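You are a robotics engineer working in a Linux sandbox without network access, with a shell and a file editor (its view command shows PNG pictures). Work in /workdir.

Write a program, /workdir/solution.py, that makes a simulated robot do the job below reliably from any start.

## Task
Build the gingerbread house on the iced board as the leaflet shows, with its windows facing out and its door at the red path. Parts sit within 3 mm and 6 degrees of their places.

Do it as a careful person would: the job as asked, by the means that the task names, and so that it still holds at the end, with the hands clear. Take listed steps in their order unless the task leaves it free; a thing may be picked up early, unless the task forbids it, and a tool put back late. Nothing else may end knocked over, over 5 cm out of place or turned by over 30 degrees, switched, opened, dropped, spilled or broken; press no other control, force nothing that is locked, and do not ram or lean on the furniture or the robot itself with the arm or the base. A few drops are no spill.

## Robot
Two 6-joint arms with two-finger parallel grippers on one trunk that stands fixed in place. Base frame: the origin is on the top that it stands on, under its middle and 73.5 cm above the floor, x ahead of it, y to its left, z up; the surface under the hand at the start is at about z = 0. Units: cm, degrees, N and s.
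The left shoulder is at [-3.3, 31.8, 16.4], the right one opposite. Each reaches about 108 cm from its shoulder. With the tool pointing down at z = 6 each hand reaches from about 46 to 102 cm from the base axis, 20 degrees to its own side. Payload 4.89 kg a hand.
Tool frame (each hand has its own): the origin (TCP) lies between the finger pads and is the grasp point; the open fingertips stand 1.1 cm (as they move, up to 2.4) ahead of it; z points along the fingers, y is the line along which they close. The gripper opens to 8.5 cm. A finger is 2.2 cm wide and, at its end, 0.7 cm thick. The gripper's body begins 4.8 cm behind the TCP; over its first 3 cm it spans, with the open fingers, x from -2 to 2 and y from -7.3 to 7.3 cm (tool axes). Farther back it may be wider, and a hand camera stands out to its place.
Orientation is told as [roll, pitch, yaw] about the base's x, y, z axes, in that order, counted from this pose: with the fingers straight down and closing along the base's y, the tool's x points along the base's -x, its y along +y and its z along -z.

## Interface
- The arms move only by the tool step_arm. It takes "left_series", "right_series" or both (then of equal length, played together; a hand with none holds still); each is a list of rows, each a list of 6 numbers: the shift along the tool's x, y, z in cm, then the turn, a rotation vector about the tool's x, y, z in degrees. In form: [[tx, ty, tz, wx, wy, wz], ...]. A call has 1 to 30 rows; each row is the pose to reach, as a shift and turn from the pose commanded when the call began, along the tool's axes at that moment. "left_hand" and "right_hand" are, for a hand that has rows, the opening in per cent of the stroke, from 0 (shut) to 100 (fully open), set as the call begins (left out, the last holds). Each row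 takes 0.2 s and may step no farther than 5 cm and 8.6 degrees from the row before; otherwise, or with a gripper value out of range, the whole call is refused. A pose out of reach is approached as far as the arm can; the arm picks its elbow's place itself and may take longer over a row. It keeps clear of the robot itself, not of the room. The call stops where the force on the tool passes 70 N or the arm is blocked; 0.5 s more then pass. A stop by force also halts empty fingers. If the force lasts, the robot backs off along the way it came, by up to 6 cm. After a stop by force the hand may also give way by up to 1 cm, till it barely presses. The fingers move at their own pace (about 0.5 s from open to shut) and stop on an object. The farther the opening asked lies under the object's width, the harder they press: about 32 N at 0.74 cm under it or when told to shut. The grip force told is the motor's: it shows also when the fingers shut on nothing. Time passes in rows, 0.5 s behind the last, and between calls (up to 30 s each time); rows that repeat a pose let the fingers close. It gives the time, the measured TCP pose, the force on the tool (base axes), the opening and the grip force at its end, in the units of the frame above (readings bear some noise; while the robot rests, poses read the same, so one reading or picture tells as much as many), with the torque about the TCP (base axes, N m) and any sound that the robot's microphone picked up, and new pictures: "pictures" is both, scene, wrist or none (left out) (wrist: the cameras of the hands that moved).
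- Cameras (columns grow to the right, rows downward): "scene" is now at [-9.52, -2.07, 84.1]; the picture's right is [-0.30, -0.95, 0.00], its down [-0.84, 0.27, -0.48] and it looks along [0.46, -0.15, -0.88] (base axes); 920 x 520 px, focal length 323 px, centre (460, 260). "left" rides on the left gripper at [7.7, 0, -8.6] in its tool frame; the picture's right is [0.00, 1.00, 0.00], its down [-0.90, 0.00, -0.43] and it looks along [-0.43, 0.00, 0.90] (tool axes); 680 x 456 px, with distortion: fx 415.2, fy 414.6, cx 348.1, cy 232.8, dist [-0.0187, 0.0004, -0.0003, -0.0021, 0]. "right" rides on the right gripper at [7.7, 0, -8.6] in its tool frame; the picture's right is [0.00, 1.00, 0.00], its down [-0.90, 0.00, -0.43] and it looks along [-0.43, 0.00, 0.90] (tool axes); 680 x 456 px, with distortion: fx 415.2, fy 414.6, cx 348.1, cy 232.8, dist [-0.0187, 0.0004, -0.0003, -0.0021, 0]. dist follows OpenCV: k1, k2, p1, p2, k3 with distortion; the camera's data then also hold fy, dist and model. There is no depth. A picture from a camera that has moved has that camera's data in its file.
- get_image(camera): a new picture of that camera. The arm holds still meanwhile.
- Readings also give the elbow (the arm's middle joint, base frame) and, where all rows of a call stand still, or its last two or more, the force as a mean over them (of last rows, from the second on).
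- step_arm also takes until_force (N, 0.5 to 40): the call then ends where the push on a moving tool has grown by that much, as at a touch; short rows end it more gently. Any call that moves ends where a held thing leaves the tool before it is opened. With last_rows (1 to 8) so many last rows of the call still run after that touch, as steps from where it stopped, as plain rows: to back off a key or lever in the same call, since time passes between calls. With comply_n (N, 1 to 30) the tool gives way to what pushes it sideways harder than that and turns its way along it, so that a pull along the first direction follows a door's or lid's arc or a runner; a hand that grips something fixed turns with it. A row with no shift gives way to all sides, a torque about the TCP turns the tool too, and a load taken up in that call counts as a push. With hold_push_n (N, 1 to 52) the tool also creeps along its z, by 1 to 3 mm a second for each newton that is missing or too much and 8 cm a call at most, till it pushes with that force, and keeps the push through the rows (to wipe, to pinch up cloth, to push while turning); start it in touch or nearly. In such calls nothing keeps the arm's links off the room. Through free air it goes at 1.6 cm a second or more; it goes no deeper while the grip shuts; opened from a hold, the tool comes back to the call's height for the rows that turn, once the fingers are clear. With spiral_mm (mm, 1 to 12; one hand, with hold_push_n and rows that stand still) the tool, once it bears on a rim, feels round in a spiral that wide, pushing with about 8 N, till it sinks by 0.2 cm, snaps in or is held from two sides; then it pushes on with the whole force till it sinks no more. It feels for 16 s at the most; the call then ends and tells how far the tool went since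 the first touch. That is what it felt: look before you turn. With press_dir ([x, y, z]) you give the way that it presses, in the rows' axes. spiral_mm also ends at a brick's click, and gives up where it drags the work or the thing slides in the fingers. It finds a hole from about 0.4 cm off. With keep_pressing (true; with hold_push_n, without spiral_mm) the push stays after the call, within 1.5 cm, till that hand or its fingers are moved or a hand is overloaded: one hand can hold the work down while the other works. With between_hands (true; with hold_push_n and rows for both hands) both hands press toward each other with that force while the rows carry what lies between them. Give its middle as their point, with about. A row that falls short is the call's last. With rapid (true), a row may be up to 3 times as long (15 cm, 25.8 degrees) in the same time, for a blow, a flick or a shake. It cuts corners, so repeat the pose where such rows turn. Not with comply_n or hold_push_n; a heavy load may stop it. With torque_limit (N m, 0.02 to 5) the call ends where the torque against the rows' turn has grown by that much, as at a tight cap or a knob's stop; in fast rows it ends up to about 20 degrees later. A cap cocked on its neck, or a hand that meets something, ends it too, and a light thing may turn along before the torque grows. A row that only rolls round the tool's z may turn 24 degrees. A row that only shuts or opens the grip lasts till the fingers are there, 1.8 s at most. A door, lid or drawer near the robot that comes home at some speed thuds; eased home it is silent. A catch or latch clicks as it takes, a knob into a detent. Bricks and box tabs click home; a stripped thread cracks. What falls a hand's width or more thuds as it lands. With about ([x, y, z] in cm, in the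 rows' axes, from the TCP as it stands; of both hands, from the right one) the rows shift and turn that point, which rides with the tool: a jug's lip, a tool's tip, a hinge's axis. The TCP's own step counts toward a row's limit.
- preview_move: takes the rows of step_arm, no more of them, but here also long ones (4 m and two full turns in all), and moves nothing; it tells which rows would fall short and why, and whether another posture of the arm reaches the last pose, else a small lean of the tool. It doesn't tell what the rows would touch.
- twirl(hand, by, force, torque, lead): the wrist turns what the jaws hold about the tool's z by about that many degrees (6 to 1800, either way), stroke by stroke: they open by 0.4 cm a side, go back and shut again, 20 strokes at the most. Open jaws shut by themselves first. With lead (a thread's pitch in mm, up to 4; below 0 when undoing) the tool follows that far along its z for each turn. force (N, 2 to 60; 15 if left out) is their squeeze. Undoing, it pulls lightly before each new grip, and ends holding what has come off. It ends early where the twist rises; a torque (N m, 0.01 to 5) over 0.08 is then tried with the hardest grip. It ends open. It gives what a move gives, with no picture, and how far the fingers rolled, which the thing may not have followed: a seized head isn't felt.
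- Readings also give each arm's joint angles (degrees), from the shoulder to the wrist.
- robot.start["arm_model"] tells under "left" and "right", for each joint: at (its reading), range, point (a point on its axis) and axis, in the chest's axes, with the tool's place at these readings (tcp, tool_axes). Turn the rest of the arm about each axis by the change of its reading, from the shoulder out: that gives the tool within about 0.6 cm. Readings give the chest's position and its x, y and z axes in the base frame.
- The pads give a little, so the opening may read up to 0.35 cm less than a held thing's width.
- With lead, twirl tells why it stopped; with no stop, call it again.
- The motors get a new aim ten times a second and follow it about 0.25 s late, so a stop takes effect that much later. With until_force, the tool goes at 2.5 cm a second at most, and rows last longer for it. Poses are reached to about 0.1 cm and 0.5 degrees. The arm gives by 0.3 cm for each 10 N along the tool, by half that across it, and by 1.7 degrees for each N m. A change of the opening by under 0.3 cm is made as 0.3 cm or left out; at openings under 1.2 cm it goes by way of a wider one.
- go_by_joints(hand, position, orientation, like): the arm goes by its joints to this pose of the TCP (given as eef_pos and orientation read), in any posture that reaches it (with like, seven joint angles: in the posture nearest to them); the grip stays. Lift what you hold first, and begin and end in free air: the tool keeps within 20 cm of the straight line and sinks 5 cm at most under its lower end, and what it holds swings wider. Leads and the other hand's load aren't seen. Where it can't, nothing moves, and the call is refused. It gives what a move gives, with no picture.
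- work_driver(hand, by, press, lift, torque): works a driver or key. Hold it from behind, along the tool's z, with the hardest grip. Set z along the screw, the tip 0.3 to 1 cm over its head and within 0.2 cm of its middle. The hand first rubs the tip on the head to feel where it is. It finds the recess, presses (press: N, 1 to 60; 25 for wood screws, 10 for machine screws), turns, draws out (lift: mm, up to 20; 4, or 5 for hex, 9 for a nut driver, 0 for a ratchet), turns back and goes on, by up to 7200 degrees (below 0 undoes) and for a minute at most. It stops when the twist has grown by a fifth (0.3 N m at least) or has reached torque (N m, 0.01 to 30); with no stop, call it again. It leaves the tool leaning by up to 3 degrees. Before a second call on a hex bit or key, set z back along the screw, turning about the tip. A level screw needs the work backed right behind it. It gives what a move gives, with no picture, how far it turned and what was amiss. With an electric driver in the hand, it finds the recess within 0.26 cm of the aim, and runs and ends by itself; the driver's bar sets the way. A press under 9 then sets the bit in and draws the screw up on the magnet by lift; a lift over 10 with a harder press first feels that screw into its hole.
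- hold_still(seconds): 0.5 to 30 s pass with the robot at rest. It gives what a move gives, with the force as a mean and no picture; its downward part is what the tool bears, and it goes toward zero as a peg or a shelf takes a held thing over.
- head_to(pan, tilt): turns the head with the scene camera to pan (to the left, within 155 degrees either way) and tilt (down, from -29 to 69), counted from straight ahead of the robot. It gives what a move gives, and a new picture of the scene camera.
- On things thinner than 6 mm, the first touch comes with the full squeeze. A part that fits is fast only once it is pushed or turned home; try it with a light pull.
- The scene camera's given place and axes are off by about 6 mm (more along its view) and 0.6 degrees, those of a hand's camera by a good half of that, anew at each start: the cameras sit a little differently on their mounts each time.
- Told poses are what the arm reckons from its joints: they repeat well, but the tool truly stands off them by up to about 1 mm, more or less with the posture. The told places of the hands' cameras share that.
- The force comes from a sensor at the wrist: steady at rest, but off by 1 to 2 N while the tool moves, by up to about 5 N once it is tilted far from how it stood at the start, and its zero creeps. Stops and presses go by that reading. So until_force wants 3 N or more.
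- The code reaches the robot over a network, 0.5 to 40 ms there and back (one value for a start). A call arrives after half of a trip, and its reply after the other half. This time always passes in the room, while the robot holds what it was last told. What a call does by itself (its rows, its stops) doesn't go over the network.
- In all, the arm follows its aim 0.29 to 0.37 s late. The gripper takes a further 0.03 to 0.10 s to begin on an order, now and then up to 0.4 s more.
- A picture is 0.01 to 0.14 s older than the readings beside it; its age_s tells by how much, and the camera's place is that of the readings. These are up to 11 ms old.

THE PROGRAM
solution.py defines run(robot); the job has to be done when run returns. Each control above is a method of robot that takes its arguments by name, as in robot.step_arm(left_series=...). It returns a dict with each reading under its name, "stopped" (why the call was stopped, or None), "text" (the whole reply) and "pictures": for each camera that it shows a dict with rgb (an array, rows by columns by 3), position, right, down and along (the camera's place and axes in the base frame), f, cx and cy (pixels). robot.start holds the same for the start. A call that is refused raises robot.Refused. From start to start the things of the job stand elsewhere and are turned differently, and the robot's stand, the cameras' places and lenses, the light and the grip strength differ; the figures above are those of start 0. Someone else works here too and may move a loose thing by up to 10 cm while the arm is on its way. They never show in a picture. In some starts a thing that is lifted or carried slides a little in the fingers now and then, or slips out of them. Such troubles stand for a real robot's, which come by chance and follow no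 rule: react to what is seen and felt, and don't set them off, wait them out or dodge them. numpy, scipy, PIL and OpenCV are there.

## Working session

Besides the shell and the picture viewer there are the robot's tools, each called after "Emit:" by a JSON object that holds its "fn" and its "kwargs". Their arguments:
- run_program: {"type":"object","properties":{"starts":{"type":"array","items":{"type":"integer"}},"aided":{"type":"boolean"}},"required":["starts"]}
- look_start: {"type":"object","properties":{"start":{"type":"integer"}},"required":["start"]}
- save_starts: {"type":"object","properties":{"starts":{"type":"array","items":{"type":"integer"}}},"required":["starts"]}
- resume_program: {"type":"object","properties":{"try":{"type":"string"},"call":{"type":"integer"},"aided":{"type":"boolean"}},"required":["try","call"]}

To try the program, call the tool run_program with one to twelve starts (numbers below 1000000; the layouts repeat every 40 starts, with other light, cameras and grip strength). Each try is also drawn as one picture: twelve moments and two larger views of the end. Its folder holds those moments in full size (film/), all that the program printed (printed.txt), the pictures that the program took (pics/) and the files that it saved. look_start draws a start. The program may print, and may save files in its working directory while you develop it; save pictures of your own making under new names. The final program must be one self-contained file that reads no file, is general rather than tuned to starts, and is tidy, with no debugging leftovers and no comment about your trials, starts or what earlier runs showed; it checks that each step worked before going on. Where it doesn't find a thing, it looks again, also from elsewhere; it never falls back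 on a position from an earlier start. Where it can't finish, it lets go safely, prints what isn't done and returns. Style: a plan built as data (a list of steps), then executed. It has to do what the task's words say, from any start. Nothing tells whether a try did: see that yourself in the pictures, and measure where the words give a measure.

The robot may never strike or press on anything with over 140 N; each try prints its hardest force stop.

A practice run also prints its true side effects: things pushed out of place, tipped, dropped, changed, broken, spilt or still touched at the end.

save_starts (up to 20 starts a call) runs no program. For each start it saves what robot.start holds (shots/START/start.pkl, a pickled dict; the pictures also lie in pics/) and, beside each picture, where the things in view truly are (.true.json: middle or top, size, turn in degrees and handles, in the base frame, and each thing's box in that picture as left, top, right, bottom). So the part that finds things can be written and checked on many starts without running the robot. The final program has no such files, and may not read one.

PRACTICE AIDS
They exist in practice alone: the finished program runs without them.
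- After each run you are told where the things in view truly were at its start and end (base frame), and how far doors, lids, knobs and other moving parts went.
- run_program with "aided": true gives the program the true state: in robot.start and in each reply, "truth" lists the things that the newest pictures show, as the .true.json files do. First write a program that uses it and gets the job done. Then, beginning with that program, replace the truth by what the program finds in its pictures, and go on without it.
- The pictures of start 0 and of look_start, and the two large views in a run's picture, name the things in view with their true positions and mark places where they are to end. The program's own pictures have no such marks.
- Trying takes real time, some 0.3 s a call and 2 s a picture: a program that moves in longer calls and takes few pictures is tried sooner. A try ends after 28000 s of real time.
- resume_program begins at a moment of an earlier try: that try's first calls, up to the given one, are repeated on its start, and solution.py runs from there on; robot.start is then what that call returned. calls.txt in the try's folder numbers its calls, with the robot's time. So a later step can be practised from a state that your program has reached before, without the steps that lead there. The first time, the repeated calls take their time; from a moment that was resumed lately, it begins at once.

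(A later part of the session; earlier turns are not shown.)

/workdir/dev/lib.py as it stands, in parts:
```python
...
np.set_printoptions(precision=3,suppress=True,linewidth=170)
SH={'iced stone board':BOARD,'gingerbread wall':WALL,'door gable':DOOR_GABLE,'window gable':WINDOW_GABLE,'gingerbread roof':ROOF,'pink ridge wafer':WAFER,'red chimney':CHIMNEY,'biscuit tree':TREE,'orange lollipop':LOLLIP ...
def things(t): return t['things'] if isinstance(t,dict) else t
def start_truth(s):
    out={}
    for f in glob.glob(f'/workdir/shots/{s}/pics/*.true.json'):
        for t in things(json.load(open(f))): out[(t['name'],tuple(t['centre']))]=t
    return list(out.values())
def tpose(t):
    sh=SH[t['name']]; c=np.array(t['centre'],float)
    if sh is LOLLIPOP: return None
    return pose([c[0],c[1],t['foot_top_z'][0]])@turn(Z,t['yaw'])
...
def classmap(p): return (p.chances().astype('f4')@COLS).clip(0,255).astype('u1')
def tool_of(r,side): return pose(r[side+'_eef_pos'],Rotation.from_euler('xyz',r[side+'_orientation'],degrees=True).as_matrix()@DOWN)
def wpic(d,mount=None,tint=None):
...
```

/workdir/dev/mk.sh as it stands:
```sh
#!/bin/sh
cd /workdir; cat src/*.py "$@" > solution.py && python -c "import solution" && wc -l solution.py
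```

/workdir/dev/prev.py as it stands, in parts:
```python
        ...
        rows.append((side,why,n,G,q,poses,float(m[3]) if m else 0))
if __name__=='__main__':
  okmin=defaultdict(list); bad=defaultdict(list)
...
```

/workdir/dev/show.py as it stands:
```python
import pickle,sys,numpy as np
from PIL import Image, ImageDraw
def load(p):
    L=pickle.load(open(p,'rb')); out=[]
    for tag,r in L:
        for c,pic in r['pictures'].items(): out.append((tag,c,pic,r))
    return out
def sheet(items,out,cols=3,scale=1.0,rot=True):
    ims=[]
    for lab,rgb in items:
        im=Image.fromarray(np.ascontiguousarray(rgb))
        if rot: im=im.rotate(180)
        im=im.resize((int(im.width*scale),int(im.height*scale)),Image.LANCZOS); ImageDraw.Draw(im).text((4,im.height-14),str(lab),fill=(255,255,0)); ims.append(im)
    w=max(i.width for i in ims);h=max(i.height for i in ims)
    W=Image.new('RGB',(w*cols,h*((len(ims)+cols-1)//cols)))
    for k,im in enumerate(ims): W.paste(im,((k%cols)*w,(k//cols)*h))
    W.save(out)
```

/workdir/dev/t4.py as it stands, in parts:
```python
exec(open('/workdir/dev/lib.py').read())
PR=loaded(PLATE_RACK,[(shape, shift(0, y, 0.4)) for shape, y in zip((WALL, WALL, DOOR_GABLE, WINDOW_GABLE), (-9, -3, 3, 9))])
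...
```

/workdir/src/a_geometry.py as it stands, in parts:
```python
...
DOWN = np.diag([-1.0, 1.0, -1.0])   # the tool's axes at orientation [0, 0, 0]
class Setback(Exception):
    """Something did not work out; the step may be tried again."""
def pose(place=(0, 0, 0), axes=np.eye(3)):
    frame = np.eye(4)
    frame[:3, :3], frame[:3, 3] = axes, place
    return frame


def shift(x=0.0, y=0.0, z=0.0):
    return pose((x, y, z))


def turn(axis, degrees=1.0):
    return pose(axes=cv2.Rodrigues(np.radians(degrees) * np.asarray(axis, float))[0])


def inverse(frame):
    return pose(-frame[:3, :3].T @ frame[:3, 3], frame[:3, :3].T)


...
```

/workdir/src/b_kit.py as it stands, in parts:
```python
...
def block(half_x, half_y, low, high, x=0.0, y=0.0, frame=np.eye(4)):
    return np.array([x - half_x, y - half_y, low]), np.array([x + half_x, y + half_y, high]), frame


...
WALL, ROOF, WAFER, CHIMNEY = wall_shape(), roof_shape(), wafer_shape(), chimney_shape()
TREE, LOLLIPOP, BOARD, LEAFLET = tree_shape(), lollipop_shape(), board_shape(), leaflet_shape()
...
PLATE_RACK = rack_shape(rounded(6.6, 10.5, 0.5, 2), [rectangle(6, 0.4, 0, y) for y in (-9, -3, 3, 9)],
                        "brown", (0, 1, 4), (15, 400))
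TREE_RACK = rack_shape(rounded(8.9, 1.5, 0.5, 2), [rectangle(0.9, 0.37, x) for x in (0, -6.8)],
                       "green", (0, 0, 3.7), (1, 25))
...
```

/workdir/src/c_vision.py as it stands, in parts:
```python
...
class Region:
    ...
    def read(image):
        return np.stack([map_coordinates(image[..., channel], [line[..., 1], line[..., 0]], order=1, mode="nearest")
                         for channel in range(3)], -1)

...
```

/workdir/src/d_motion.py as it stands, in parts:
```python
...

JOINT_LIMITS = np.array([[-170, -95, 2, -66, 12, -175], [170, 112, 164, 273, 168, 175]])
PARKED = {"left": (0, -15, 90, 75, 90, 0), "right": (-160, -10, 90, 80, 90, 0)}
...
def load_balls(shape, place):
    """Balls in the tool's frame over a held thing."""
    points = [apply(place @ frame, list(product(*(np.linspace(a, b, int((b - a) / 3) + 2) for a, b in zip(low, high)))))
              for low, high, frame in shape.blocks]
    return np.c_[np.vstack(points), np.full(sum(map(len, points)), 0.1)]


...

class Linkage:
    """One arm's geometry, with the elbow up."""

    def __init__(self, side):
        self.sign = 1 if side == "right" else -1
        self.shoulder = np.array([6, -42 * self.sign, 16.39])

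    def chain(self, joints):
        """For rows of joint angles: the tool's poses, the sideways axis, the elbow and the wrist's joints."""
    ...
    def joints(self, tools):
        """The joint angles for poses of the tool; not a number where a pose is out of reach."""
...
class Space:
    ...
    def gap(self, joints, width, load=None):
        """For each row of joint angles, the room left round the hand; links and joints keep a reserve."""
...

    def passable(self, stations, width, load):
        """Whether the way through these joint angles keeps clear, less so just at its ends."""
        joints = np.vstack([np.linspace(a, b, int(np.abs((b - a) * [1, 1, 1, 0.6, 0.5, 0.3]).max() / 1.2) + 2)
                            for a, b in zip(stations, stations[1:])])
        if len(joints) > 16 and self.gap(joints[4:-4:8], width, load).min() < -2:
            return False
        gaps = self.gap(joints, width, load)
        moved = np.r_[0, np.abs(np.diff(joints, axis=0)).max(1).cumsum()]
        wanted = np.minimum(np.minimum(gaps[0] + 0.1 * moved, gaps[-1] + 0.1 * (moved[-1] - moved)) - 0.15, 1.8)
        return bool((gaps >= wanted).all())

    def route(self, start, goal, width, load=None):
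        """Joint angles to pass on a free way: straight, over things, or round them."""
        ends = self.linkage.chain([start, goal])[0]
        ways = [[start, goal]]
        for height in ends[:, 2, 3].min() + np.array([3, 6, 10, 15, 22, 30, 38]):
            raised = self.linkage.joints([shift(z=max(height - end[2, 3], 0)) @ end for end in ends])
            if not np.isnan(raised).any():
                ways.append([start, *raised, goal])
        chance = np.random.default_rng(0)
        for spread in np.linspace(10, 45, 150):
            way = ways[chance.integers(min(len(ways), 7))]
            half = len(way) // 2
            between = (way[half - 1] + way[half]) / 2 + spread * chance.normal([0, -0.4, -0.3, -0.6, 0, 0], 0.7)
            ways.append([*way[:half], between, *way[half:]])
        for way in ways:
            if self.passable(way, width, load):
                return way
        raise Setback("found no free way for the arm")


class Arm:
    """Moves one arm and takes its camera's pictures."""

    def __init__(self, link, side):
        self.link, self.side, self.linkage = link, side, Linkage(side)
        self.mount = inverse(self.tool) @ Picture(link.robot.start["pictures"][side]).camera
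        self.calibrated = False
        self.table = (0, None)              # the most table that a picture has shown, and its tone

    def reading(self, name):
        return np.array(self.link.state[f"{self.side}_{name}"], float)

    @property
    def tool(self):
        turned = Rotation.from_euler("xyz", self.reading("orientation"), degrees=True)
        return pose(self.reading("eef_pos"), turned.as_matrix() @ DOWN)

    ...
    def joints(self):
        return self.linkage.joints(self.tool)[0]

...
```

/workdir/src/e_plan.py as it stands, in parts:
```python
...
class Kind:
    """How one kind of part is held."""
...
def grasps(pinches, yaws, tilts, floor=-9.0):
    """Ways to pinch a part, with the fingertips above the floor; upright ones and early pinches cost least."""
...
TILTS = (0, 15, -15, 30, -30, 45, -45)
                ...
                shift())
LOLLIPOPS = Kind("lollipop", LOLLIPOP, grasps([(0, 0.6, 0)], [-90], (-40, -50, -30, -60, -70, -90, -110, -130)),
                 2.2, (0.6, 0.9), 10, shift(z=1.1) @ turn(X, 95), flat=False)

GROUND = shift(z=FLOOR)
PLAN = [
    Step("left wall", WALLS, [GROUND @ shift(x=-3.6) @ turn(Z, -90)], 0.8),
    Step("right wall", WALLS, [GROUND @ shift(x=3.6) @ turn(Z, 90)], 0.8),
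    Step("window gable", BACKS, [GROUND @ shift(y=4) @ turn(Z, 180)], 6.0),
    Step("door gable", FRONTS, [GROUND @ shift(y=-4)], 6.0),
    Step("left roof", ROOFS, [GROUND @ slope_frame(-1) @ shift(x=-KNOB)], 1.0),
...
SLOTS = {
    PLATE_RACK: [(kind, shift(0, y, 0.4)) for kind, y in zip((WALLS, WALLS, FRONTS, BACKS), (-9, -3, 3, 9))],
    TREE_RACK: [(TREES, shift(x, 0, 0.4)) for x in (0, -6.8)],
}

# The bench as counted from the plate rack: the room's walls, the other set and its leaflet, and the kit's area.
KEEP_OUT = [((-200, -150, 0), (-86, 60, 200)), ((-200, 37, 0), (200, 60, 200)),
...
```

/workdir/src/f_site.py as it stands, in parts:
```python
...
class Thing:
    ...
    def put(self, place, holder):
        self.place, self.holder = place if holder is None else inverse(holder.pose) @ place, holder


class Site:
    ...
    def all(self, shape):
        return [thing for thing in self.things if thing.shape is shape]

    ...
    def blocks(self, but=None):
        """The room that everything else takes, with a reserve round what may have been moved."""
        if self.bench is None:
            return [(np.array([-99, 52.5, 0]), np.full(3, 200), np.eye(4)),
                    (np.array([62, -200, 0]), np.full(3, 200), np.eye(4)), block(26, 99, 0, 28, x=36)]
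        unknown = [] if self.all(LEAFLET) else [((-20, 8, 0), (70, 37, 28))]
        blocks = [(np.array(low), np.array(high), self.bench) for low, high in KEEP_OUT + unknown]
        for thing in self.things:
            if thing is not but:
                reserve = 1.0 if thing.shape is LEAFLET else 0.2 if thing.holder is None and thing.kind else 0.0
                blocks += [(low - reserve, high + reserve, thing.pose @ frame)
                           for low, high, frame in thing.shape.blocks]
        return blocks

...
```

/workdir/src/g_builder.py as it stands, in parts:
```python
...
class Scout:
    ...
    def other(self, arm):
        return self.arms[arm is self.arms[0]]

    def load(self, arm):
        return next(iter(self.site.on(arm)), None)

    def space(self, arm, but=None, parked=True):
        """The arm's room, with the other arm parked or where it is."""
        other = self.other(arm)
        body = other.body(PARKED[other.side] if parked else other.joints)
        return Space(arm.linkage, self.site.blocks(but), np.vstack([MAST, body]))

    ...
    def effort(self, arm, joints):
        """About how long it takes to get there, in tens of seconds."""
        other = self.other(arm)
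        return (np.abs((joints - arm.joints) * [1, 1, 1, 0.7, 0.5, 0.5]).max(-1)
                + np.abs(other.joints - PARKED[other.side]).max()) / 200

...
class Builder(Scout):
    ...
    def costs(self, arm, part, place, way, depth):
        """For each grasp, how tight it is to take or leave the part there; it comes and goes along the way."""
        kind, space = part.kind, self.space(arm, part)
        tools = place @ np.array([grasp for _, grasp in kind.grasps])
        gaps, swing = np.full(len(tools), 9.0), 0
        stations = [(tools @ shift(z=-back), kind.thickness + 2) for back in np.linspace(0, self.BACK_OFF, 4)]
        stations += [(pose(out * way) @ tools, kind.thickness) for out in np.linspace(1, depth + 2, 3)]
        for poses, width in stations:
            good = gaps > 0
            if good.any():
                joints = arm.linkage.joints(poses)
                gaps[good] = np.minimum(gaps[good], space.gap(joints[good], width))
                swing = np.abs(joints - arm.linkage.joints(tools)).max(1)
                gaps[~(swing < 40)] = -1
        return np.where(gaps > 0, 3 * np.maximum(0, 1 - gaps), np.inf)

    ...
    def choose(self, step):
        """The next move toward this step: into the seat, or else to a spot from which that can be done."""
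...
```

```bash
cd /workdir && cat > dev/plan.py <<'EOF'
exec(open('/workdir/dev/lib.py').read())
class FakeRobot:
    def __init__(s,n): s.start=pickle.load(open(f'/workdir/shots/{n}/start.pkl','rb'))
def set_arm(b,arm,q):
    T=arm.linkage.chain(q)[0][0]; b.link.state[arm.side+'_eef_pos']=T[:3,3]; b.link.state[arm.side+'_orientation']=Rotation.from_matrix(T[:3,:3]@DOWN).as_euler('xyz',degrees=True)
def world(n):
    b=Builder(FakeRobot(n)); T=start_truth(n); S=b.site
    extra=json.load(open('/workdir/dev/layouts.json')) if os.path.exists('/workdir/dev/layouts.json') else {}
    T=extra.get(str(n),T)
    w=min([t['centre'] for t in T if t['name']=='gingerbread wall']); S.bench=shift(w[0]+9,w[1])@turn(Z,-90)
    for sh,P in ((PLATE_RACK,S.bench),(TREE_RACK,shift(w[0]+20,w[1]-47)@turn(Z,-90))):
        t=Thing(sh,P); S.things+=[t]+[Thing(k.shape,s,t,k) for k,s in SLOTS[sh]]
    for t in T:
        sh=SH.get(t['name']); kind=next((s.kind for s in PLAN if s.kind.shape is sh),None)
        if sh is LOLLIPOP:
            P=turn(Z,t['yaw']+LOLLY_YAW)@kind.rest; S.things.append(Thing(sh,shift(*t['centre'][:2])@pose(P[:3,2]*[1.6,1.6,0])@P,None,kind))
        elif sh in(BOARD,LEAFLET,ROOF,WAFER,CHIMNEY): S.things.append(Thing(sh,tpose(t),None,kind))
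    if not S.all(LEAFLET): S.things.append(Thing(LEAFLET,S.bench@shift(22,24)))
    for a in b.arms:
        set_arm(b,a,PARKED[a.side]); a.calibrated=True
    return b
LOLLY_YAW=0
def tilt(T): return np.degrees(np.arccos(np.clip(-T[2,2],-1,1)))
if __name__=='__main__':
  for n in map(int,sys.argv[1:]):
    b=world(n); out=[]; t0=time.process_time()
    for st in PLAN:
        if not [p for p in b.site.all(st.kind.shape) if p.holder is not b.board]: out.append('-'); continue
        for k in range(2):
            try: m,final=b.choose(st)
            except Setback as e: out.append('FAIL:'+st.name); break
            try:
                set_arm(b,b.other(m.arm),PARKED[b.other(m.arm).side]); q=m.arm.linkage.joints([m.part.pose@m.grasp@shift(z=-7.5),shift(z=3)@m.part.pose@m.grasp,(m.goal@shift(z=st.depth+1.2) if final else shift(z=2)@m.goal)@m.grasp,m.goal@m.grasp@shift(z=-7.5)])
                b.space(m.arm).route(m.arm.joints,q[0],4); b.space(m.arm,m.part).route(q[1],q[2],1.5,load_balls(m.part.shape,inverse(m.grasp))); r=''
            except Setback: r='NOROUTE'
            out.append(f"{'' if final else 'STAGE'}{m.arm.side[0]}{m.cost:.1f}/{tilt(m.part.pose@m.grasp):.0f}{r}")
            set_arm(b,m.arm,q[3]); m.part.put(m.goal,b.board if final else None)
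            if final: break
    print(n,f'{time.process_time()-t0:.0f}s',' '.join(out),flush=True)
EOF
python dev/plan.py $(seq 0 2 39) > /tmp/o1 2>&1 & python dev/plan.py $(seq 1 2 39) > /tmp/o2 2>&1; wait; cat /tmp/o1 /tmp/o2 | sort -n
```

```text
0 29s l0.6/0 l2.5/15 l1.2/0 l0.3/0 l0.7/0 l1.6/15 l0.6/0 l0.7/0 l0.5/0NOROUTE r1.1/0 STAGEr5.9/15 r1.0/55
1 25s l0.7/0 l2.5/15 l1.1/0 l0.3/0 l0.4/0 l0.6/0 l0.8/0 l1.0/0 l0.5/0NOROUTE l0.7/0 -
2 28s l0.8/0 l2.4/15 l0.5/0 l1.0/0 l1.4/15 l0.9/0 l0.3/0 l1.0/0 l0.2/0 l0.8/0NOROUTE STAGEr12.1/35 r0.9/55
3 29s l0.7/0 l2.5/15 l1.1/0 l0.3/0 l0.7/0 l1.6/15 l0.4/0 l0.6/0 l0.5/0NOROUTE l0.7/0 STAGEr7.0/15 r1.1/55
4 26s l0.7/0 l2.5/15 l1.1/0 l0.3/0 l0.5/0 r1.3/0 r0.8/0 r0.5/0 r0.4/0 r0.4/0 STAGEl4.7/5 r1.6/55
5 28s l0.7/0 l2.5/15 l1.2/0 l0.3/0 l0.5/0 l0.6/0 l0.5/0 l2.4/15 l0.5/0NOROUTE l0.7/0 FAIL:lollipop
6 22s l0.6/0 l2.5/15 l1.2/0 l0.4/0 l0.8/0 l1.4/15 l1.1/0 - l0.5/0NOROUTE r1.1/0 -
7 19s l0.8/0 r3.8/15 r1.0/0 r0.4/0 r1.0/0 r1.8/15 l3.8/30 l2.2/15 r1.4/0 r0.6/0 -
8 15s l0.7/0 l3.6/0 l1.6/0 l0.6/0 r1.7/0 r2.9/30 l1.4/0 r1.8/0 r0.3/0 r0.6/0 -
9 15s r1.1/0 r2.5/15 r1.0/0 r0.4/0 r0.8/0 r0.7/0 - r0.5/0 r0.3/0 r0.6/0 FAIL:lollipop
10 29s l0.7/0 l2.5/15 l1.2/0 l0.3/0 l0.4/0 l0.6/0 l0.8/0 l1.9/15 l0.5/0NOROUTE l0.7/0 -
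11 30s l1.2/0 l2.1/15 l1.3/0 l0.5/0 l0.6/0 l0.5/0 l0.2/0 l0.8/0 l0.6/0 r1.2/0NOROUTE r2.1/35
12 30s l0.6/0 l2.5/15 l1.2/0 l0.4/0 l0.7/0 l1.8/15 FAIL:ridge wafer l0.5/0 l0.5/0NOROUTE r1.1/0 FAIL:lollipop
13 22s l0.7/0 l2.5/15 l1.2/0 l0.3/0 l0.8/0 l2.3/15 l0.7/0 l0.6/0 l0.5/0NOROUTE l0.7/0 r3.9/35
14 11s l0.6/0 l2.5/15 l1.2/0 l0.3/0 l0.7/0 - l0.6/0 r1.6/0 r0.4/0 r0.7/0 r1.1/55
15 24s l0.6/0 l2.5/15 l1.2/0 l0.3/0 l0.7/0 l1.4/15 l0.7/0 l0.6/0 l0.6/0NOROUTE r1.1/0 -
16 27s l0.7/0 l2.5/15 l1.2/0 l0.3/0 l0.6/0 l1.8/15 l2.2/15 l0.4/0 l0.5/0NOROUTE l0.7/0 r6.6/35
17 42s l0.6/0 l2.5/15 l1.1/0 l0.3/0 l0.3/0 l0.6/0 - l0.6/0 l0.5/0NOROUTE l0.6/0 r5.4/45NOROUTE
18 30s l0.7/0 l2.5/15 l1.2/0 l0.3/0 l0.5/0 l0.6/0 l1.0/0 l0.5/0 l0.5/0NOROUTE l0.7/0 FAIL:lollipop
19 31s l0.6/0 l2.5/15 l1.2/0 l0.3/0 l0.8/0 - l0.7/0 l1.0/0 l0.6/0NOROUTE r1.1/0 r1.3/45
20 29s l0.6/0 l2.5/15 l1.1/0 l0.3/0 l0.5/0 l0.8/0 l0.6/0 l0.9/0 l0.5/0NOROUTE l0.7/0 STAGEl2.5/25 l1.5/45
21 9s l0.7/0 l2.5/15 l1.3/0 l0.4/0 r1.5/0 - l1.4/0 l0.9/0 r1.2/0 r0.9/0 -
22 34s l0.7/0 l2.5/15 l1.1/0 l0.3/0 l0.6/0 l0.8/0NOROUTE l0.9/0 - l0.5/0NOROUTE l0.6/0 r2.1/55
23 26s l0.6/0 l2.5/15 l1.1/0 l0.3/0 l0.7/0 l0.8/0 l0.7/0 l1.9/15 l0.5/0NOROUTE l0.7/0 r2.1/55
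24 16s l0.7/0 l3.6/0 l1.6/0 l0.6/0 r1.5/0 - l1.5/0 r1.3/0 r0.3/0 r0.6/0 -
25 15s l0.7/0 l2.5/15 l1.2/0 l0.4/0 l0.5/0 r2.2/0 r0.6/0 - r0.4/0 r0.4/0 r1.2/55
26 19s l0.6/0 l2.5/15 l1.2/0 l0.3/0 l1.0/0 - l0.4/0 l0.6/0 l0.5/0NOROUTE r1.1/0 -
27 12s l0.6/0 l2.5/15 l1.2/0 l0.3/0 r1.7/0 - r0.5/0 l2.0/0 r1.6/0 r0.9/0 STAGEl5.5/5 r5.7/35
28 33s l0.7/0 l2.5/15 l1.1/0 l0.3/0 l0.7/0 l0.6/0 l0.6/0 l1.8/0 l0.6/0NOROUTE l1.0/0 l6.1/35NOROUTE
29 20s l0.7/0 l3.6/0 l1.6/0 l0.6/0 r1.6/0 r2.8/15 - l2.7/15 r1.1/0 r0.6/0 FAIL:lollipop
30 23s l0.6/0 l2.5/15 l1.1/0 l0.3/0 l0.7/0 - l0.7/0 l1.2/0 l0.5/0NOROUTE l0.7/0 STAGEr5.4/5 r0.8/55
31 20s r1.1/0 r2.5/15 r1.0/0 r0.4/0 r1.0/0 r2.2/15 FAIL:ridge wafer r0.6/0 r0.4/0 r0.6/0 r1.1/55
32 25s l0.7/0 l2.5/15 l1.2/0 l0.3/0 l0.3/0 l0.8/0 l0.6/0 l1.2/0 l0.5/0NOROUTE l0.7/0 FAIL:lollipop
33 25s l0.7/0 l2.5/15 l1.2/0 l0.4/0 l0.7/0 r1.4/0 l1.1/0 l0.6/0 l1.6/15NOROUTE r1.1/0 STAGEr6.0/5 r0.9/55
34 32s l0.7/0 l2.5/15 l1.2/0 l0.4/0 l0.8/0 r1.4/0 l1.1/0 l0.2/0 l0.6/0NOROUTE r1.0/0 STAGEr5.5/25 r1.0/55
35 23s l0.6/0 l2.5/15 l1.1/0 l0.3/0 l0.5/0 l0.8/0 l0.8/0 l0.9/0 l0.6/0NOROUTE l0.7/0 -
36 15s l0.7/0 l2.5/15 l1.1/0 l0.3/0 l0.5/0 l0.9/0 l0.5/0 r3.0/15 r0.3/0 r0.4/0 r2.2/35
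37 32s l0.7/0 l2.5/15 l1.2/0 l0.3/0 l0.6/0 l0.9/0 l1.1/0NOROUTE - l0.5/0NOROUTE l0.6/0 STAGEr4.6/5 r1.0/55
38 28s l0.7/0 l2.5/15 l1.2/0 l0.3/0 l0.8/0 l1.1/0 l0.7/0 l0.4/0 l0.5/0NOROUTE l0.7/0 r2.0/55
39 16s l0.7/0 l3.6/0 l1.6/0 l0.5/0 r1.2/0 - l1.6/0 r2.0/0 r0.3/0 r0.7/0 r1.1/55
```

```bash
cd /workdir && python - <<'EOF'
p='src/d_motion.py'; s=open(p).read()
s=s.replace('[[-170, -95, 2, -66, 12, -175]','[[-170, -95, 14, -66, 12, -175]')
a=s.index('    def passable('); b=s.index('class Arm:')
s=s[:a]+'''    def route(self, start, goal, width, load=None):
        """Joint angles to pass on a free way: straight, over things, or round them."""
        ends = np.array([start, goal])
        room = self.gap(ends, width, load)

        def passable(first, last):
            """The way has to keep well clear, less so just at its ends."""
            joints = np.linspace(first, last, int(span(last - first) / 1.2) + 2)
            wanted = np.minimum((room + 0.1 * span(joints[:, None] - ends)).min(1) - 0.15, 1.8)
            return all((self.gap(joints[some], width, load) >= wanted[some]).all()
                       for some in (slice(None, None, 7), slice(None)))

        if passable(start, goal):
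            return [start, goal]
        tools, chance = self.linkage.chain(ends)[0], np.random.default_rng(0)
        for height in tools[:, 2, 3].min() + np.array([3, 6, 10, 15, 22, 30, 38]):
            way = [start, *self.linkage.joints([shift(z=max(height - tool[2, 3], 0)) @ tool for tool in tools]), goal]
            if not np.isnan(way).any() and all(passable(*leg) for leg in zip(way, way[1:])):
                return way
        trees = [[[start]], [[goal]]]           # ways that grow from both ends till they meet
        for index in range(300):
            own, opposite = trees[index % 2], trees[1 - index % 2]
            way = own[chance.integers(len(own)) * (index % 6 > 1)]
            new = way[-1] + chance.uniform(5, 30) * chance.normal([0, -0.5, 0, -0.3, 0, 0], 0.7)
            if passable(way[-1], new):
                own.append(way + [new])
                for rest in sorted(opposite, key=lambda rest: span(rest[-1] - new))[:3]:
                    if passable(new, rest[-1]):
                        return (own[-1] + rest[::-1])[::1 - 2 * (index % 2)]
        raise Setback("found no free way for the arm")


'''+s[b:]
s=s.replace('''class Linkage:''','''def span(change):
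    """How large a change of the joint angles is; the outer joints count for less."""
    return np.abs(change * np.array([1, 1, 1, 0.6, 0.5, 0.3])).max(-1)


class Linkage:''')
open(p,'w').write(s)
p='src/g_builder.py'; s=open(p).read()
s=s.replace('''        return (np.abs((joints - arm.joints) * [1, 1, 1, 0.7, 0.5, 0.5]).max(-1)
                + np.abs(other.joints - PARKED[other.side]).max()) / 200''','''        return (span(joints - arm.joints) + span(other.joints - PARKED[other.side])) / 200''')
s=s.replace('''        return np.where(gaps > 0, 3 * np.maximum(0, 1 - gaps), np.inf)''','''        stretch = np.nan_to_num(np.maximum(0, 45 - arm.linkage.joints(tools)[:, 2]) / 15)
        return np.where(gaps > 0, 3 * np.maximum(0, 1 - gaps) + stretch, np.inf)''')
open(p,'w').write(s)
p='src/e_plan.py'; s=open(p).read()
a=s.index('LOLLIPOPS = '); b=s.index('GROUND = ')
s=s[:a]+'''LYING = shift(z=1.1) @ turn(X, 95)
LOLLIPOPS = Kind("lollipop", LOLLIPOP,
                 [(cost, inverse(LYING) @ grasp) for cost, grasp in
                  grasps([(0, 0, 1.7)], [-90], (50, 60, 40, 30))
                  + grasps([(0, 0, 1.7)], (-120, -90, -60, 60, 90, 120), TILTS[:5])],
                 2.2, (0.6, 0.9), 10, LYING, flat=False)

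'''+s[b:]
open(p,'w').write(s)
EOF
python dev/plan.py 0 5 12 17 22 29 32 > /tmp/o1 2>&1 & python dev/plan.py 9 18 28 31 37 2 13 > /tmp/o2 2>&1; wait; cat /tmp/o1 /tmp/o2 | sort -n; dev/mk.sh dev/tail.py
```

```text
0 17s l0.6/0 l2.4/15 l1.2/0 l0.3/0 l0.8/0 r1.7/0 r0.5/0 r0.6/0 r0.3/0 r0.5/0 STAGEr2.3/15 r1.1/50
2 14s l0.8/0 l2.4/15 l0.5/0 l1.0/0 l1.4/15 l0.9/0 l0.3/0 l1.0/0 l0.2/0 r1.2/0 r3.2/30
5 16s l0.7/0 l2.4/15 l1.2/0 l0.3/0 l0.5/0 l0.6/0 l0.5/0 l2.4/15 l0.5/0 l0.8/0 STAGEr9.0/30 r1.2/50
9 12s r1.1/0 r2.4/15 r1.0/0 r0.4/0 r0.8/0 r0.7/0 - r0.4/0 r0.3/0 r0.4/0 FAIL:lollipop
12 20s l0.6/0 l2.4/15 l1.2/0 l0.4/0 l0.7/0 r1.4/0 FAIL:ridge wafer l1.2/0 l0.9/0 r1.1/0 r4.9/30
13 14s l0.7/0 l2.4/15 l1.2/0 l0.3/0 l0.8/0 l2.1/15 l0.7/0 l0.6/0 l0.5/0 l0.8/0 r2.6/15
17 13s l0.6/0 l2.4/15 l1.1/0 l0.3/0 l0.3/0 l0.6/0 - l0.7/0 l0.5/0 l0.8/0 r3.0/15
18 19s l0.7/0 l2.4/15 l1.2/0 l0.3/0 l0.5/0 l0.6/0 l1.0/0 l0.5/0 l0.5/0 l0.8/0 FAIL:lollipop
22 13s l0.7/0 l2.4/15 l1.1/0 l0.3/0 l0.6/0 l0.8/0 l0.9/0 - l0.4/0 l0.7/0 r2.1/50
28 14s l0.7/0 l2.4/15 l1.1/0 l0.3/0 l0.7/0 l0.6/0 l0.6/0 l1.8/0 l0.8/0 l0.8/0 r2.4/15
29 11s l0.7/0 r3.6/15 r1.1/0 r0.4/0 r1.0/0 r2.8/15 - l2.7/15 r1.1/0 r0.4/0 FAIL:lollipop
31 12s r1.1/0 r2.4/15 r1.0/0 r0.4/0 r1.0/0 r2.1/15 FAIL:ridge wafer r0.6/0 r0.3/0 r0.4/0 r1.1/50
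32 17s l0.7/0 l2.4/15 l1.2/0 l0.3/0 l0.3/0 l0.8/0 l0.6/0 l1.2/0 l0.4/0 l0.8/0 FAIL:lollipop
37 14s l0.7/0 l2.4/15 l1.2/0 l0.3/0 l0.6/0 l0.9/0 l1.1/0 - l0.5/0 l0.8/0 r2.8/15
1492 solution.py
```

Emit:
{"fn": "run_program", "kwargs": {"starts": [0,14,22], "aided": true}}

```text
start 0: the program ran to its end; ended at 6 s after 3 calls; force stops 0; side effects: none; picture: runs/010_start0/film.png
truly, at the start (base frame, cm): iced stone board middle [38.1, -15.3, 1.1], turned -90.0 degrees; gingerbread wall middle [28.5, 6.5, 3.4], turned -90.0 degrees; gingerbread wall middle [34.5, 6.5, 3.4], turned -90.0 degrees; door gable middle [40.5, 6.5, 5.9], turned -90.0 degrees; window gable middle [46.5, 6.5, 6.6], turned -90.0 degrees; gingerbread roof middle [15.0, -28.2, 1.1], turned -170.0 degrees; gingerbread roof middle [32.1, -41.7, 1.1], turned 93.0 degrees; pink ridge wafer middle [16.3, -5.9, 0.8], turned -91.0 degrees; red chimney middle [21.3, -13.6, 1.5], turned -3.0 degrees; biscuit tree middle [48.5, -40.5, 3.7], turned -90.0 degrees; biscuit tree middle [48.5, -33.7, 3.7], turned -90.0 degrees; orange lollipop middle [59.3, -41.4, 1.2], turned -156.0 degrees; gingerbread leaflet middle [61.5, -13.7, 13.3], turned -90.0 degrees; black round brush middle [43.0, 26.0, 6.9], turned -90.0 degrees; pink round brush middle [43.0, 31.0, 6.9], turned -90.0 degrees
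truly, at the end (base frame, cm): iced stone board middle [38.1, -15.3, 1.1], turned -90.0 degrees; gingerbread wall middle [28.5, 6.5, 3.4], turned -90.0 degrees; gingerbread wall middle [34.5, 6.5, 3.4], turned -90.0 degrees; door gable middle [40.5, 6.5, 5.9], turned -90.0 degrees; window gable middle [46.5, 6.5, 6.6], turned -90.0 degrees; gingerbread roof middle [15.0, -28.2, 1.1], turned -170.0 degrees; gingerbread roof middle [32.1, -41.7, 1.1], turned 93.0 degrees; pink ridge wafer middle [16.3, -5.9, 0.8], turned -91.0 degrees; red chimney middle [21.3, -13.6, 1.5], turned -3.0 degrees; biscuit tree middle [48.5, -40.5, 3.7], turned -90.0 degrees; biscuit tree middle [48.5, -33.7, 3.7], turned -90.0 degrees; orange lollipop middle [59.3, -41.4, 1.2], turned -156.0 degrees; pink round brush middle [43.0, 31.0, 6.9], turned -90.0 degrees; black round brush middle [43.0, 26.0, 6.9], turned -90.0 degrees; red paint pot middle [33.0, 31.5, 1.2], turned -90.0 degrees
[3 6s] SETBACK in find_bench found no free way for the arm
File "solution.py", line 1405, in run
    builder.find_bench()
    ~~~~~~~~~~~~~~~~~~^^
  File "solution.py", line 1445, in w
    try: r = f(*a, **k)
             ~^^^^^^^^^
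  File "solution.py", line 1172, in find_bench
    self.park(arm)
    ~~~~~~~~~^^^^^
  File "solution.py", line 1109, in park
    self.drive(arm, np.array(PARKED[arm.side], float))
    ~~~~~~~~~~^^^^^^^^^^^^^^^^^^^^^^^^^^^^^^^^^^^^^^^^
  File "solution.py", line 1103, in drive
    way = self.space(arm, part, parked=False).route(arm.joints, joints, max(arm.width, width or 0), load)
  File "solution.py", line 788, in route
    raise Setback("found no free way for the arm")
<run_path>.Setback: found no free way for the arm

calls 3 clock 5.8 cpu 2

start 14: the program ran to its end; ended at 7 s after 3 calls; force stops 0; side effects: none; picture: runs/010_start14/film.png
truly, at the start (base frame, cm): iced stone board middle [39.8, -16.1, 1.1], turned -92.0 degrees; gingerbread wall middle [28.5, 6.5, 3.4], turned -90.0 degrees; gingerbread wall middle [34.5, 6.5, 3.4], turned -90.0 degrees; door gable middle [40.5, 6.5, 5.9], turned -90.0 degrees; window gable middle [46.5, 6.5, 6.6], turned -90.0 degrees; gingerbread roof middle [32.8, -37.2, 1.1], turned 162.0 degrees; pink ridge wafer middle [18.2, -21.1, 0.8], turned -173.0 degrees; red chimney middle [37.4, -47.7, 1.5], turned -11.0 degrees; biscuit tree middle [48.5, -40.5, 3.7], turned -90.0 degrees; biscuit tree middle [48.5, -33.7, 3.7], turned -90.0 degrees; orange lollipop middle [59.8, -44.1, 1.2], turned -7.0 degrees; gingerbread leaflet middle [61.8, -14.4, 13.3], turned -90.0 degrees; black round brush middle [43.0, 26.0, 6.9], turned -90.0 degrees; pink round brush middle [43.0, 31.0, 6.9], turned -90.0 degrees; red paint pot middle [33.0, 31.5, 1.2], turned -90.0 degrees
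truly, at the end (base frame, cm): iced stone board middle [39.8, -16.1, 1.1], turned -92.0 degrees; gingerbread wall middle [28.5, 6.5, 3.4], turned -90.0 degrees; gingerbread wall middle [34.5, 6.5, 3.4], turned -90.0 degrees; door gable middle [40.5, 6.5, 5.9], turned -90.0 degrees; window gable middle [46.5, 6.5, 6.6], turned -90.0 degrees; gingerbread roof middle [32.8, -37.2, 1.1], turned 162.0 degrees; pink ridge wafer middle [18.2, -21.1, 0.8], turned -173.0 degrees; red chimney middle [37.4, -47.7, 1.5], turned -11.0 degrees; biscuit tree middle [48.5, -40.5, 3.7], turned -90.0 degrees; biscuit tree middle [48.5, -33.7, 3.7], turned -90.0 degrees; orange lollipop middle [59.8, -44.1, 1.2], turned -7.0 degrees; pink round brush middle [43.0, 31.0, 6.9], turned -90.0 degrees; black round brush middle [43.0, 26.0, 6.9], turned -90.0 degrees; red paint pot middle [33.0, 31.5, 1.2], turned -90.0 degrees
[3 7s] SETBACK in find_bench found no free way for the arm
File "solution.py", line 1405, in run
    builder.find_bench()
    ~~~~~~~~~~~~~~~~~~^^
  File "solution.py", line 1445, in w
    try: r = f(*a, **k)
             ~^^^^^^^^^
  File "solution.py", line 1172, in find_bench
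    self.park(arm)
    ~~~~~~~~~^^^^^
  File "solution.py", line 1109, in park
    self.drive(arm, np.array(PARKED[arm.side], float))
    ~~~~~~~~~~^^^^^^^^^^^^^^^^^^^^^^^^^^^^^^^^^^^^^^^^
  File "solution.py", line 1103, in drive
    way = self.space(arm, part, parked=False).route(arm.joints, joints, max(arm.width, width or 0), load)
  File "solution.py", line 788, in route
    raise Setback("found no free way for the arm")
<run_path>.Setback: found no free way for the arm

calls 3 clock 7.3 cpu 2

start 22: the program ran to its end; ended at 5 s after 3 calls; force stops 0; side effects: none; picture: runs/010_start22/film.png
truly, at the start (base frame, cm): iced stone board middle [36.7, -11.1, 1.1], turned -86.0 degrees; gingerbread wall middle [23.5, 11.5, 3.4], turned -90.0 degrees; gingerbread wall middle [29.5, 11.5, 3.4], turned -90.0 degrees; door gable middle [35.5, 11.5, 5.9], turned -90.0 degrees; window gable middle [41.5, 11.5, 6.6], turned -90.0 degrees; gingerbread roof middle [10.9, -28.1, 1.1], turned 161.0 degrees; gingerbread roof middle [31.6, -37.3, 1.1], turned 103.0 degrees; pink ridge wafer middle [19.5, -6.0, 0.8], turned -10.0 degrees; biscuit tree middle [43.5, -35.5, 3.7], turned -90.0 degrees; biscuit tree middle [43.5, -28.7, 3.7], turned -90.0 degrees; orange lollipop middle [37.4, -45.6, 1.2], turned 41.0 degrees; gingerbread leaflet middle [58.2, -12.3, 13.3], turned -89.0 degrees; black round brush middle [38.0, 31.0, 6.9], turned -90.0 degrees
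truly, at the end (base frame, cm): iced stone board middle [36.7, -11.1, 1.1], turned -86.0 degrees; gingerbread wall middle [23.5, 11.5, 3.4], turned -90.0 degrees; gingerbread wall middle [29.5, 11.5, 3.4], turned -90.0 degrees; door gable middle [35.5, 11.5, 5.9], turned -90.0 degrees; window gable middle [41.5, 11.5, 6.6], turned -90.0 degrees; gingerbread roof middle [10.9, -28.1, 1.1], turned 161.0 degrees; gingerbread roof middle [31.6, -37.3, 1.1], turned 103.0 degrees; pink ridge wafer middle [19.5, -6.0, 0.8], turned -10.0 degrees; biscuit tree middle [43.5, -35.5, 3.7], turned -90.0 degrees; biscuit tree middle [43.5, -28.7, 3.7], turned -90.0 degrees; orange lollipop middle [37.4, -45.6, 1.2], turned 41.0 degrees; black round brush middle [38.0, 31.0, 6.9], turned -90.0 degrees; pink round brush middle [38.0, 36.0, 6.9], turned -90.0 degrees
[3 5s] SETBACK in find_bench found no free way for the arm
File "solution.py", line 1405, in run
    builder.find_bench()
    ~~~~~~~~~~~~~~~~~~^^
  File "solution.py", line 1445, in w
    try: r = f(*a, **k)
             ~^^^^^^^^^
  File "solution.py", line 1172, in find_bench
    self.park(arm)
    ~~~~~~~~~^^^^^
  File "solution.py", line 1109, in park
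    self.drive(arm, np.array(PARKED[arm.side], float))
    ~~~~~~~~~~^^^^^^^^^^^^^^^^^^^^^^^^^^^^^^^^^^^^^^^^
  File "solution.py", line 1103, in drive
    way = self.space(arm, part, parked=False).route(arm.joints, joints, max(arm.width, width or 0), load)
  File "solution.py", line 788, in route
    raise Setback("found no free way for the arm")
<run_path>.Setback: found no free way for the arm

calls 3 clock 5.2 cpu 2
```

```bash
cd /workdir && python - <<'EOF'
p='src/f_site.py'; s=open(p).read()
s=s.replace('''            return [(np.array([-99, 52.5, 0]), np.full(3, 200), np.eye(4)),
                    (np.array([62, -200, 0]), np.full(3, 200), np.eye(4)), block(26, 99, 0, 28, x=36)]''','''            return [(np.array(low), np.array(high), np.eye(4)) for low, high in UNSEEN_ROOM]''')
open(p,'w').write(s)
p='src/e_plan.py'; s=open(p).read()
s=s.replace('''# The bench as counted''','''# Where the arms do not go before the bench has been seen.
UNSEEN_ROOM = [((-200, 52.5, 0), (200, 99, 200)), ((62, -200, 0), (99, 200, 200)),
               ((10, -200, 0), (62, 200, 15)), ((34, -200, 0), (62, 200, 28))]

# The bench as counted''')
open(p,'w').write(s)
EOF
cat > dev/t5.py <<'EOF'
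exec(open('/workdir/dev/plan.py').read().split("if __name__")[0])
for n in range(40):
    b=Builder(FakeRobot(n)); out=[]
    for a in b.arms: set_arm(b,a,a.linkage.joints(shift(z=max(0,42-a.tool[2,3]))@a.tool)[0])
    for a in b.arms:
        sp=b.space(a,parked=False); t=time.process_time()
        try: w=len(sp.route(a.joints,np.array(PARKED[a.side],float),8.5))
        except Setback: w='FAIL'
        out.append(f'{a.joints.round()} {sp.gap([a.joints,PARKED[a.side]],8.5).round(1)} {w} {time.process_time()-t:.1f}'); set_arm(b,a,PARKED[a.side])
    print(n,*out)
EOF
python dev/t5.py; dev/mk.sh dev/tail.py
```

```text
0 [42. 10. 68. 78. 90. 42.] [6.4 3.2] 2 0.0 [-35. -23.  97.  74.  90. -35.] [6.4 2.6] 2 0.1
1 [32. 12. 65. 78. 90. 32.] [6.4 3.2] 2 0.0 [-34. -17.  94.  77.  90. -34.] [6.4 2.6] 2 0.1
2 [29. 23. 51. 74. 90. 29.] [-0.   3.2] 2 0.0 [-19. -14.  91.  77.  90. -19.] [6.4 2.6] 2 0.0
3 [35. 16. 61. 77. 90. 35.] [6.4 3.2] 2 0.0 [-28. -16.  93.  77.  90. -28.] [6.4 2.6] 2 0.0
4 [40.  8. 71. 79. 90. 40.] [6.4 3.2] 2 0.0 [-28. -15.  92.  77.  90. -28.] [6.4 2.6] 2 0.0
5 [25. 18. 57. 76. 90. 25.] [0.1 3.2] 2 0.0 [-23. -19.  95.  76.  90. -23.] [6.4 2.6] 2 0.0
6 [34. 14. 63. 77. 90. 34.] [6.4 3.2] 2 0.0 [-38. -12.  90.  78.  90. -38.] [6.4 2.6] 2 0.0
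7 [34. 15. 62. 77. 90. 34.] [6.4 3.2] 2 0.0 [-88.   2.  77.  79.  90. -88.] [6.4 2.6] 2 0.0
8 [35. 33. 35. 69. 90. 35.] [0.8 3.2] 3 0.0 [-89.   3.  76.  79.  90. -89.] [6.4 2.6] 2 0.0
9 [41.  9. 70. 79. 90. 41.] [6.4 3.2] 2 0.0 [-88.   3.  76.  79.  90. -88.] [6.4 2.6] 2 0.0
10 [33. 14. 64. 77. 90. 33.] [6.4 3.2] 2 0.0 [-35. -12.  90.  78.  90. -35.] [6.4 2.6] 2 0.0
11 [31. 11. 67. 78. 90. 31.] [6.4 3.2] 2 0.0 [-23. -15.  92.  77.  90. -23.] [6.4 2.6] 2 0.0
12 [33. 14. 64. 77. 90. 33.] [6.4 3.2] 2 0.0 [-29. -14.  91.  77.  90. -29.] [6.4 2.6] 2 0.0
13 [36. 18. 59. 76. 90. 36.] [6.4 3.2] 2 0.0 [-28. -19.  94.  76.  90. -28.] [6.4 2.6] 2 0.0
14 [32. 12. 66. 78. 90. 32.] [6.4 3.2] 2 0.0 [-37. -22.  97.  75.  90. -37.] [6.4 2.6] 2 0.0
15 [30. 25. 48. 73. 90. 30.] [0.1 3.2] 3 0.0 [-40. -27.  99.  72.  90. -40.] [6.4 2.6] 2 0.0
16 [42.  9. 69. 78. 90. 42.] [6.4 3.2] 2 0.0 [-40. -20.  95.  76.  90. -40.] [6.4 2.6] 2 0.0
17 [30. 25. 48. 73. 90. 30.] [0.1 3.2] 3 0.0 [-29.  -6.  84.  79.  90. -29.] [4.9 2.6] 2 0.0
18 [30. 24. 49. 74. 90. 30.] [0.  3.2] 3 0.0 [-35. -24.  98.  74.  90. -35.] [6.4 2.6] 2 0.0
19 [31. 27. 45. 72. 90. 32.] [0.1 3.2] 3 0.0 [-27. -16.  93.  77.  90. -27.] [6.4 2.6] 2 0.0
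20 [30. 10. 68. 78. 90. 30.] [6.4 3.2] 2 0.0 [-17. -11.  89.  78.  90. -17.] [6.4 2.6] 2 0.0
21 [40.  8. 71. 79. 90. 40.] [6.4 3.2] 2 0.0 [-34. -25.  98.  73.  90. -34.] [6.4 2.6] 2 0.0
22 [40.  7. 72. 79. 90. 40.] [6.4 3.2] 2 0.0 [-36. -24.  98.  74.  90. -36.] [6.4 2.6] 2 0.0
23 [33. 14. 64. 78. 90. 33.] [6.4 3.2] 2 0.0 [-31.  -4.  83.  79.  90. -31.] [3.9 2.6] 2 0.0
24 [40.  7. 72. 79. 90. 40.] [6.4 3.2] 2 0.0 [-88.   2.  77.  79.  90. -88.] [6.4 2.6] 2 0.0
25 [28. 23. 52. 74. 90. 28.] [-0.   3.2] 2 0.0 [-32.  -2.  81.  79.  90. -32.] [3.  2.6] 2 0.0
26 [34. 15. 62. 77. 90. 34.] [6.4 3.2] 2 0.0 [-41. -13.  90.  78.  90. -41.] [6.4 2.6] 2 0.0
27 [33. 13. 64. 78. 90. 33.] [6.4 3.2] 2 0.0 [-35.  -0.  79.  79.  90. -35.] [2.8 2.6] 2 0.0
28 [41.  9. 69. 78. 90. 41.] [6.4 3.2] 2 0.0 [-27. -13.  91.  78.  90. -28.] [6.4 2.6] 2 0.0
29 [29. 24. 50. 74. 90. 29.] [-0.   3.2] 2 0.0 [-88.   2.  77.  79.  90. -88.] [6.4 2.6] 2 0.0
30 [34. 14. 63. 77. 90. 34.] [6.4 3.2] 2 0.0 [-33.   0.  79.  79.  90. -33.] [1.8 2.6] 2 0.0
31 [39. 22. 53. 75. 90. 39.] [6.4 3.2] 2 0.0 [-88.   2.  77.  79.  90. -88.] [6.4 2.6] 2 0.0
32 [25. 18. 58. 76. 90. 25.] [0.2 3.2] 2 0.0 [-17. -11.  89.  78.  90. -17.] [6.4 2.6] 2 0.0
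33 [34. 14. 63. 77. 90. 34.] [6.4 3.2] 2 0.0 [-46. -24.  98.  74.  90. -46.] [6.4 2.6] 2 0.0
34 [33. 13. 65. 78. 90. 33.] [6.4 3.2] 2 0.0 [-74. -11.  89.  78.  90. -74.] [6.4 2.6] 2 0.0
35 [24. 17. 59. 76. 90. 24.] [0.2 3.2] 2 0.0 [-32.  -9.  88.  79.  90. -32.] [6.4 2.6] 2 0.0
36 [36. 17. 59. 76. 90. 36.] [6.4 3.2] 2 0.0 [-38.  -3.  82.  79.  90. -38.] [5.5 2.6] 2 0.0
37 [31. 26. 47. 73. 90. 31.] [0.1 3.2] 3 0.0 [-37. -23.  97.  74.  90. -37.] [6.4 2.6] 2 0.0
38 [26. 19. 56. 76. 90. 26.] [0.1 3.2] 2 0.0 [-25.  -9.  87.  78.  90. -25.] [6.3 2.6] 2 0.0
39 [27. 28. 44. 72. 90. 27.] [-3.6  3.2] 2 0.0 [-72.   7.  72.  79.  90. -72.] [6.4 2.6] 2 0.0
1495 solution.py
```

Emit:
{"fn": "run_program", "kwargs": {"starts": [0], "aided": true}}

```text
start 0: the program ran to its end; ended at 498 s after 172 calls; force stops 0; side effects: house chimney is still touched; picture: runs/011_start0/film.png
truly, at the start (base frame, cm): iced stone board middle [38.1, -15.3, 1.1], turned -90.0 degrees; gingerbread wall middle [28.5, 6.5, 3.4], turned -90.0 degrees; gingerbread wall middle [34.5, 6.5, 3.4], turned -90.0 degrees; door gable middle [40.5, 6.5, 5.9], turned -90.0 degrees; window gable middle [46.5, 6.5, 6.6], turned -90.0 degrees; gingerbread roof middle [15.0, -28.2, 1.1], turned -170.0 degrees; gingerbread roof middle [32.1, -41.7, 1.1], turned 93.0 degrees; pink ridge wafer middle [16.3, -5.9, 0.8], turned -91.0 degrees; red chimney middle [21.3, -13.6, 1.5], turned -3.0 degrees; biscuit tree middle [48.5, -40.5, 3.7], turned -90.0 degrees; biscuit tree middle [48.5, -33.7, 3.7], turned -90.0 degrees; orange lollipop middle [59.3, -41.4, 1.2], turned -156.0 degrees; gingerbread leaflet middle [61.5, -13.7, 13.3], turned -90.0 degrees; black round brush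 middle [43.0, 26.0, 6.9], turned -90.0 degrees; pink round brush middle [43.0, 31.0, 6.9], turned -90.0 degrees
truly, at the end (base frame, cm): iced stone board middle [38.1, -15.3, 1.1], turned -90.0 degrees; gingerbread wall middle [38.2, -11.7, 4.4], turned 179.0 degrees; gingerbread wall middle [38.1, -18.9, 4.4], turned -1.0 degrees; door gable middle [34.1, -15.2, 6.9], turned -90.0 degrees; window gable middle [42.1, -15.4, 7.6], turned 89.0 degrees; gingerbread roof middle [38.2, -11.1, 8.9], turned 89.0 degrees; gingerbread roof middle [38.2, -19.4, 8.9], turned -91.0 degrees; pink ridge wafer middle [38.1, -15.3, 11.7], turned -92.0 degrees; red chimney middle [41.8, -15.2, 15.5], turned -90.0 degrees; biscuit tree middle [48.5, -40.5, 3.7], turned -90.0 degrees; biscuit tree middle [48.5, -33.7, 3.7], turned -90.0 degrees; orange lollipop middle [59.3, -41.4, 1.2], turned -156.0 degrees; gingerbread leaflet middle [61.5, -13.7, 13.3], turned -90.0 degrees; black round brush middle [43.0, 26.0, 6.9], turned -90.0 degrees
[172 498s] SETBACK in seat the chimney does not go in
l last):
  File "solution.py", line 1491, in run
    try: _run(robot)
         ~~~~^^^^^^^
  File "solution.py", line 1413, in run
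    builder.do(step)
    ~~~~~~~~~~^^^^^^
  File "solution.py", line 1448, in w
    try: r = f(*a, **k)
             ~^^^^^^^^^
  File "solution.py", line 1398, in do
    self.seat(move.arm, move.part, inverse(self.board.pose) @ move.goal, step.depth)
    ~~~~~~~~~^^^^^^^^^^^^^^^^^^^^^^^^^^^^^^^^^^^^^^^^^^^^^^^^^^^^^^^^^^^^^^^^^^^^^^^
  File "solution.py", line 1448, in w
    try: r = f(*a, **k)
             ~^^^^^^^^^
  File "solution.py", line 1382, in seat
    raise Setback(f"the {part.kind.name} does not go in")
<run_path>.Setback: the chimney does not go in

calls 172 clock 497.9 cpu 57
```

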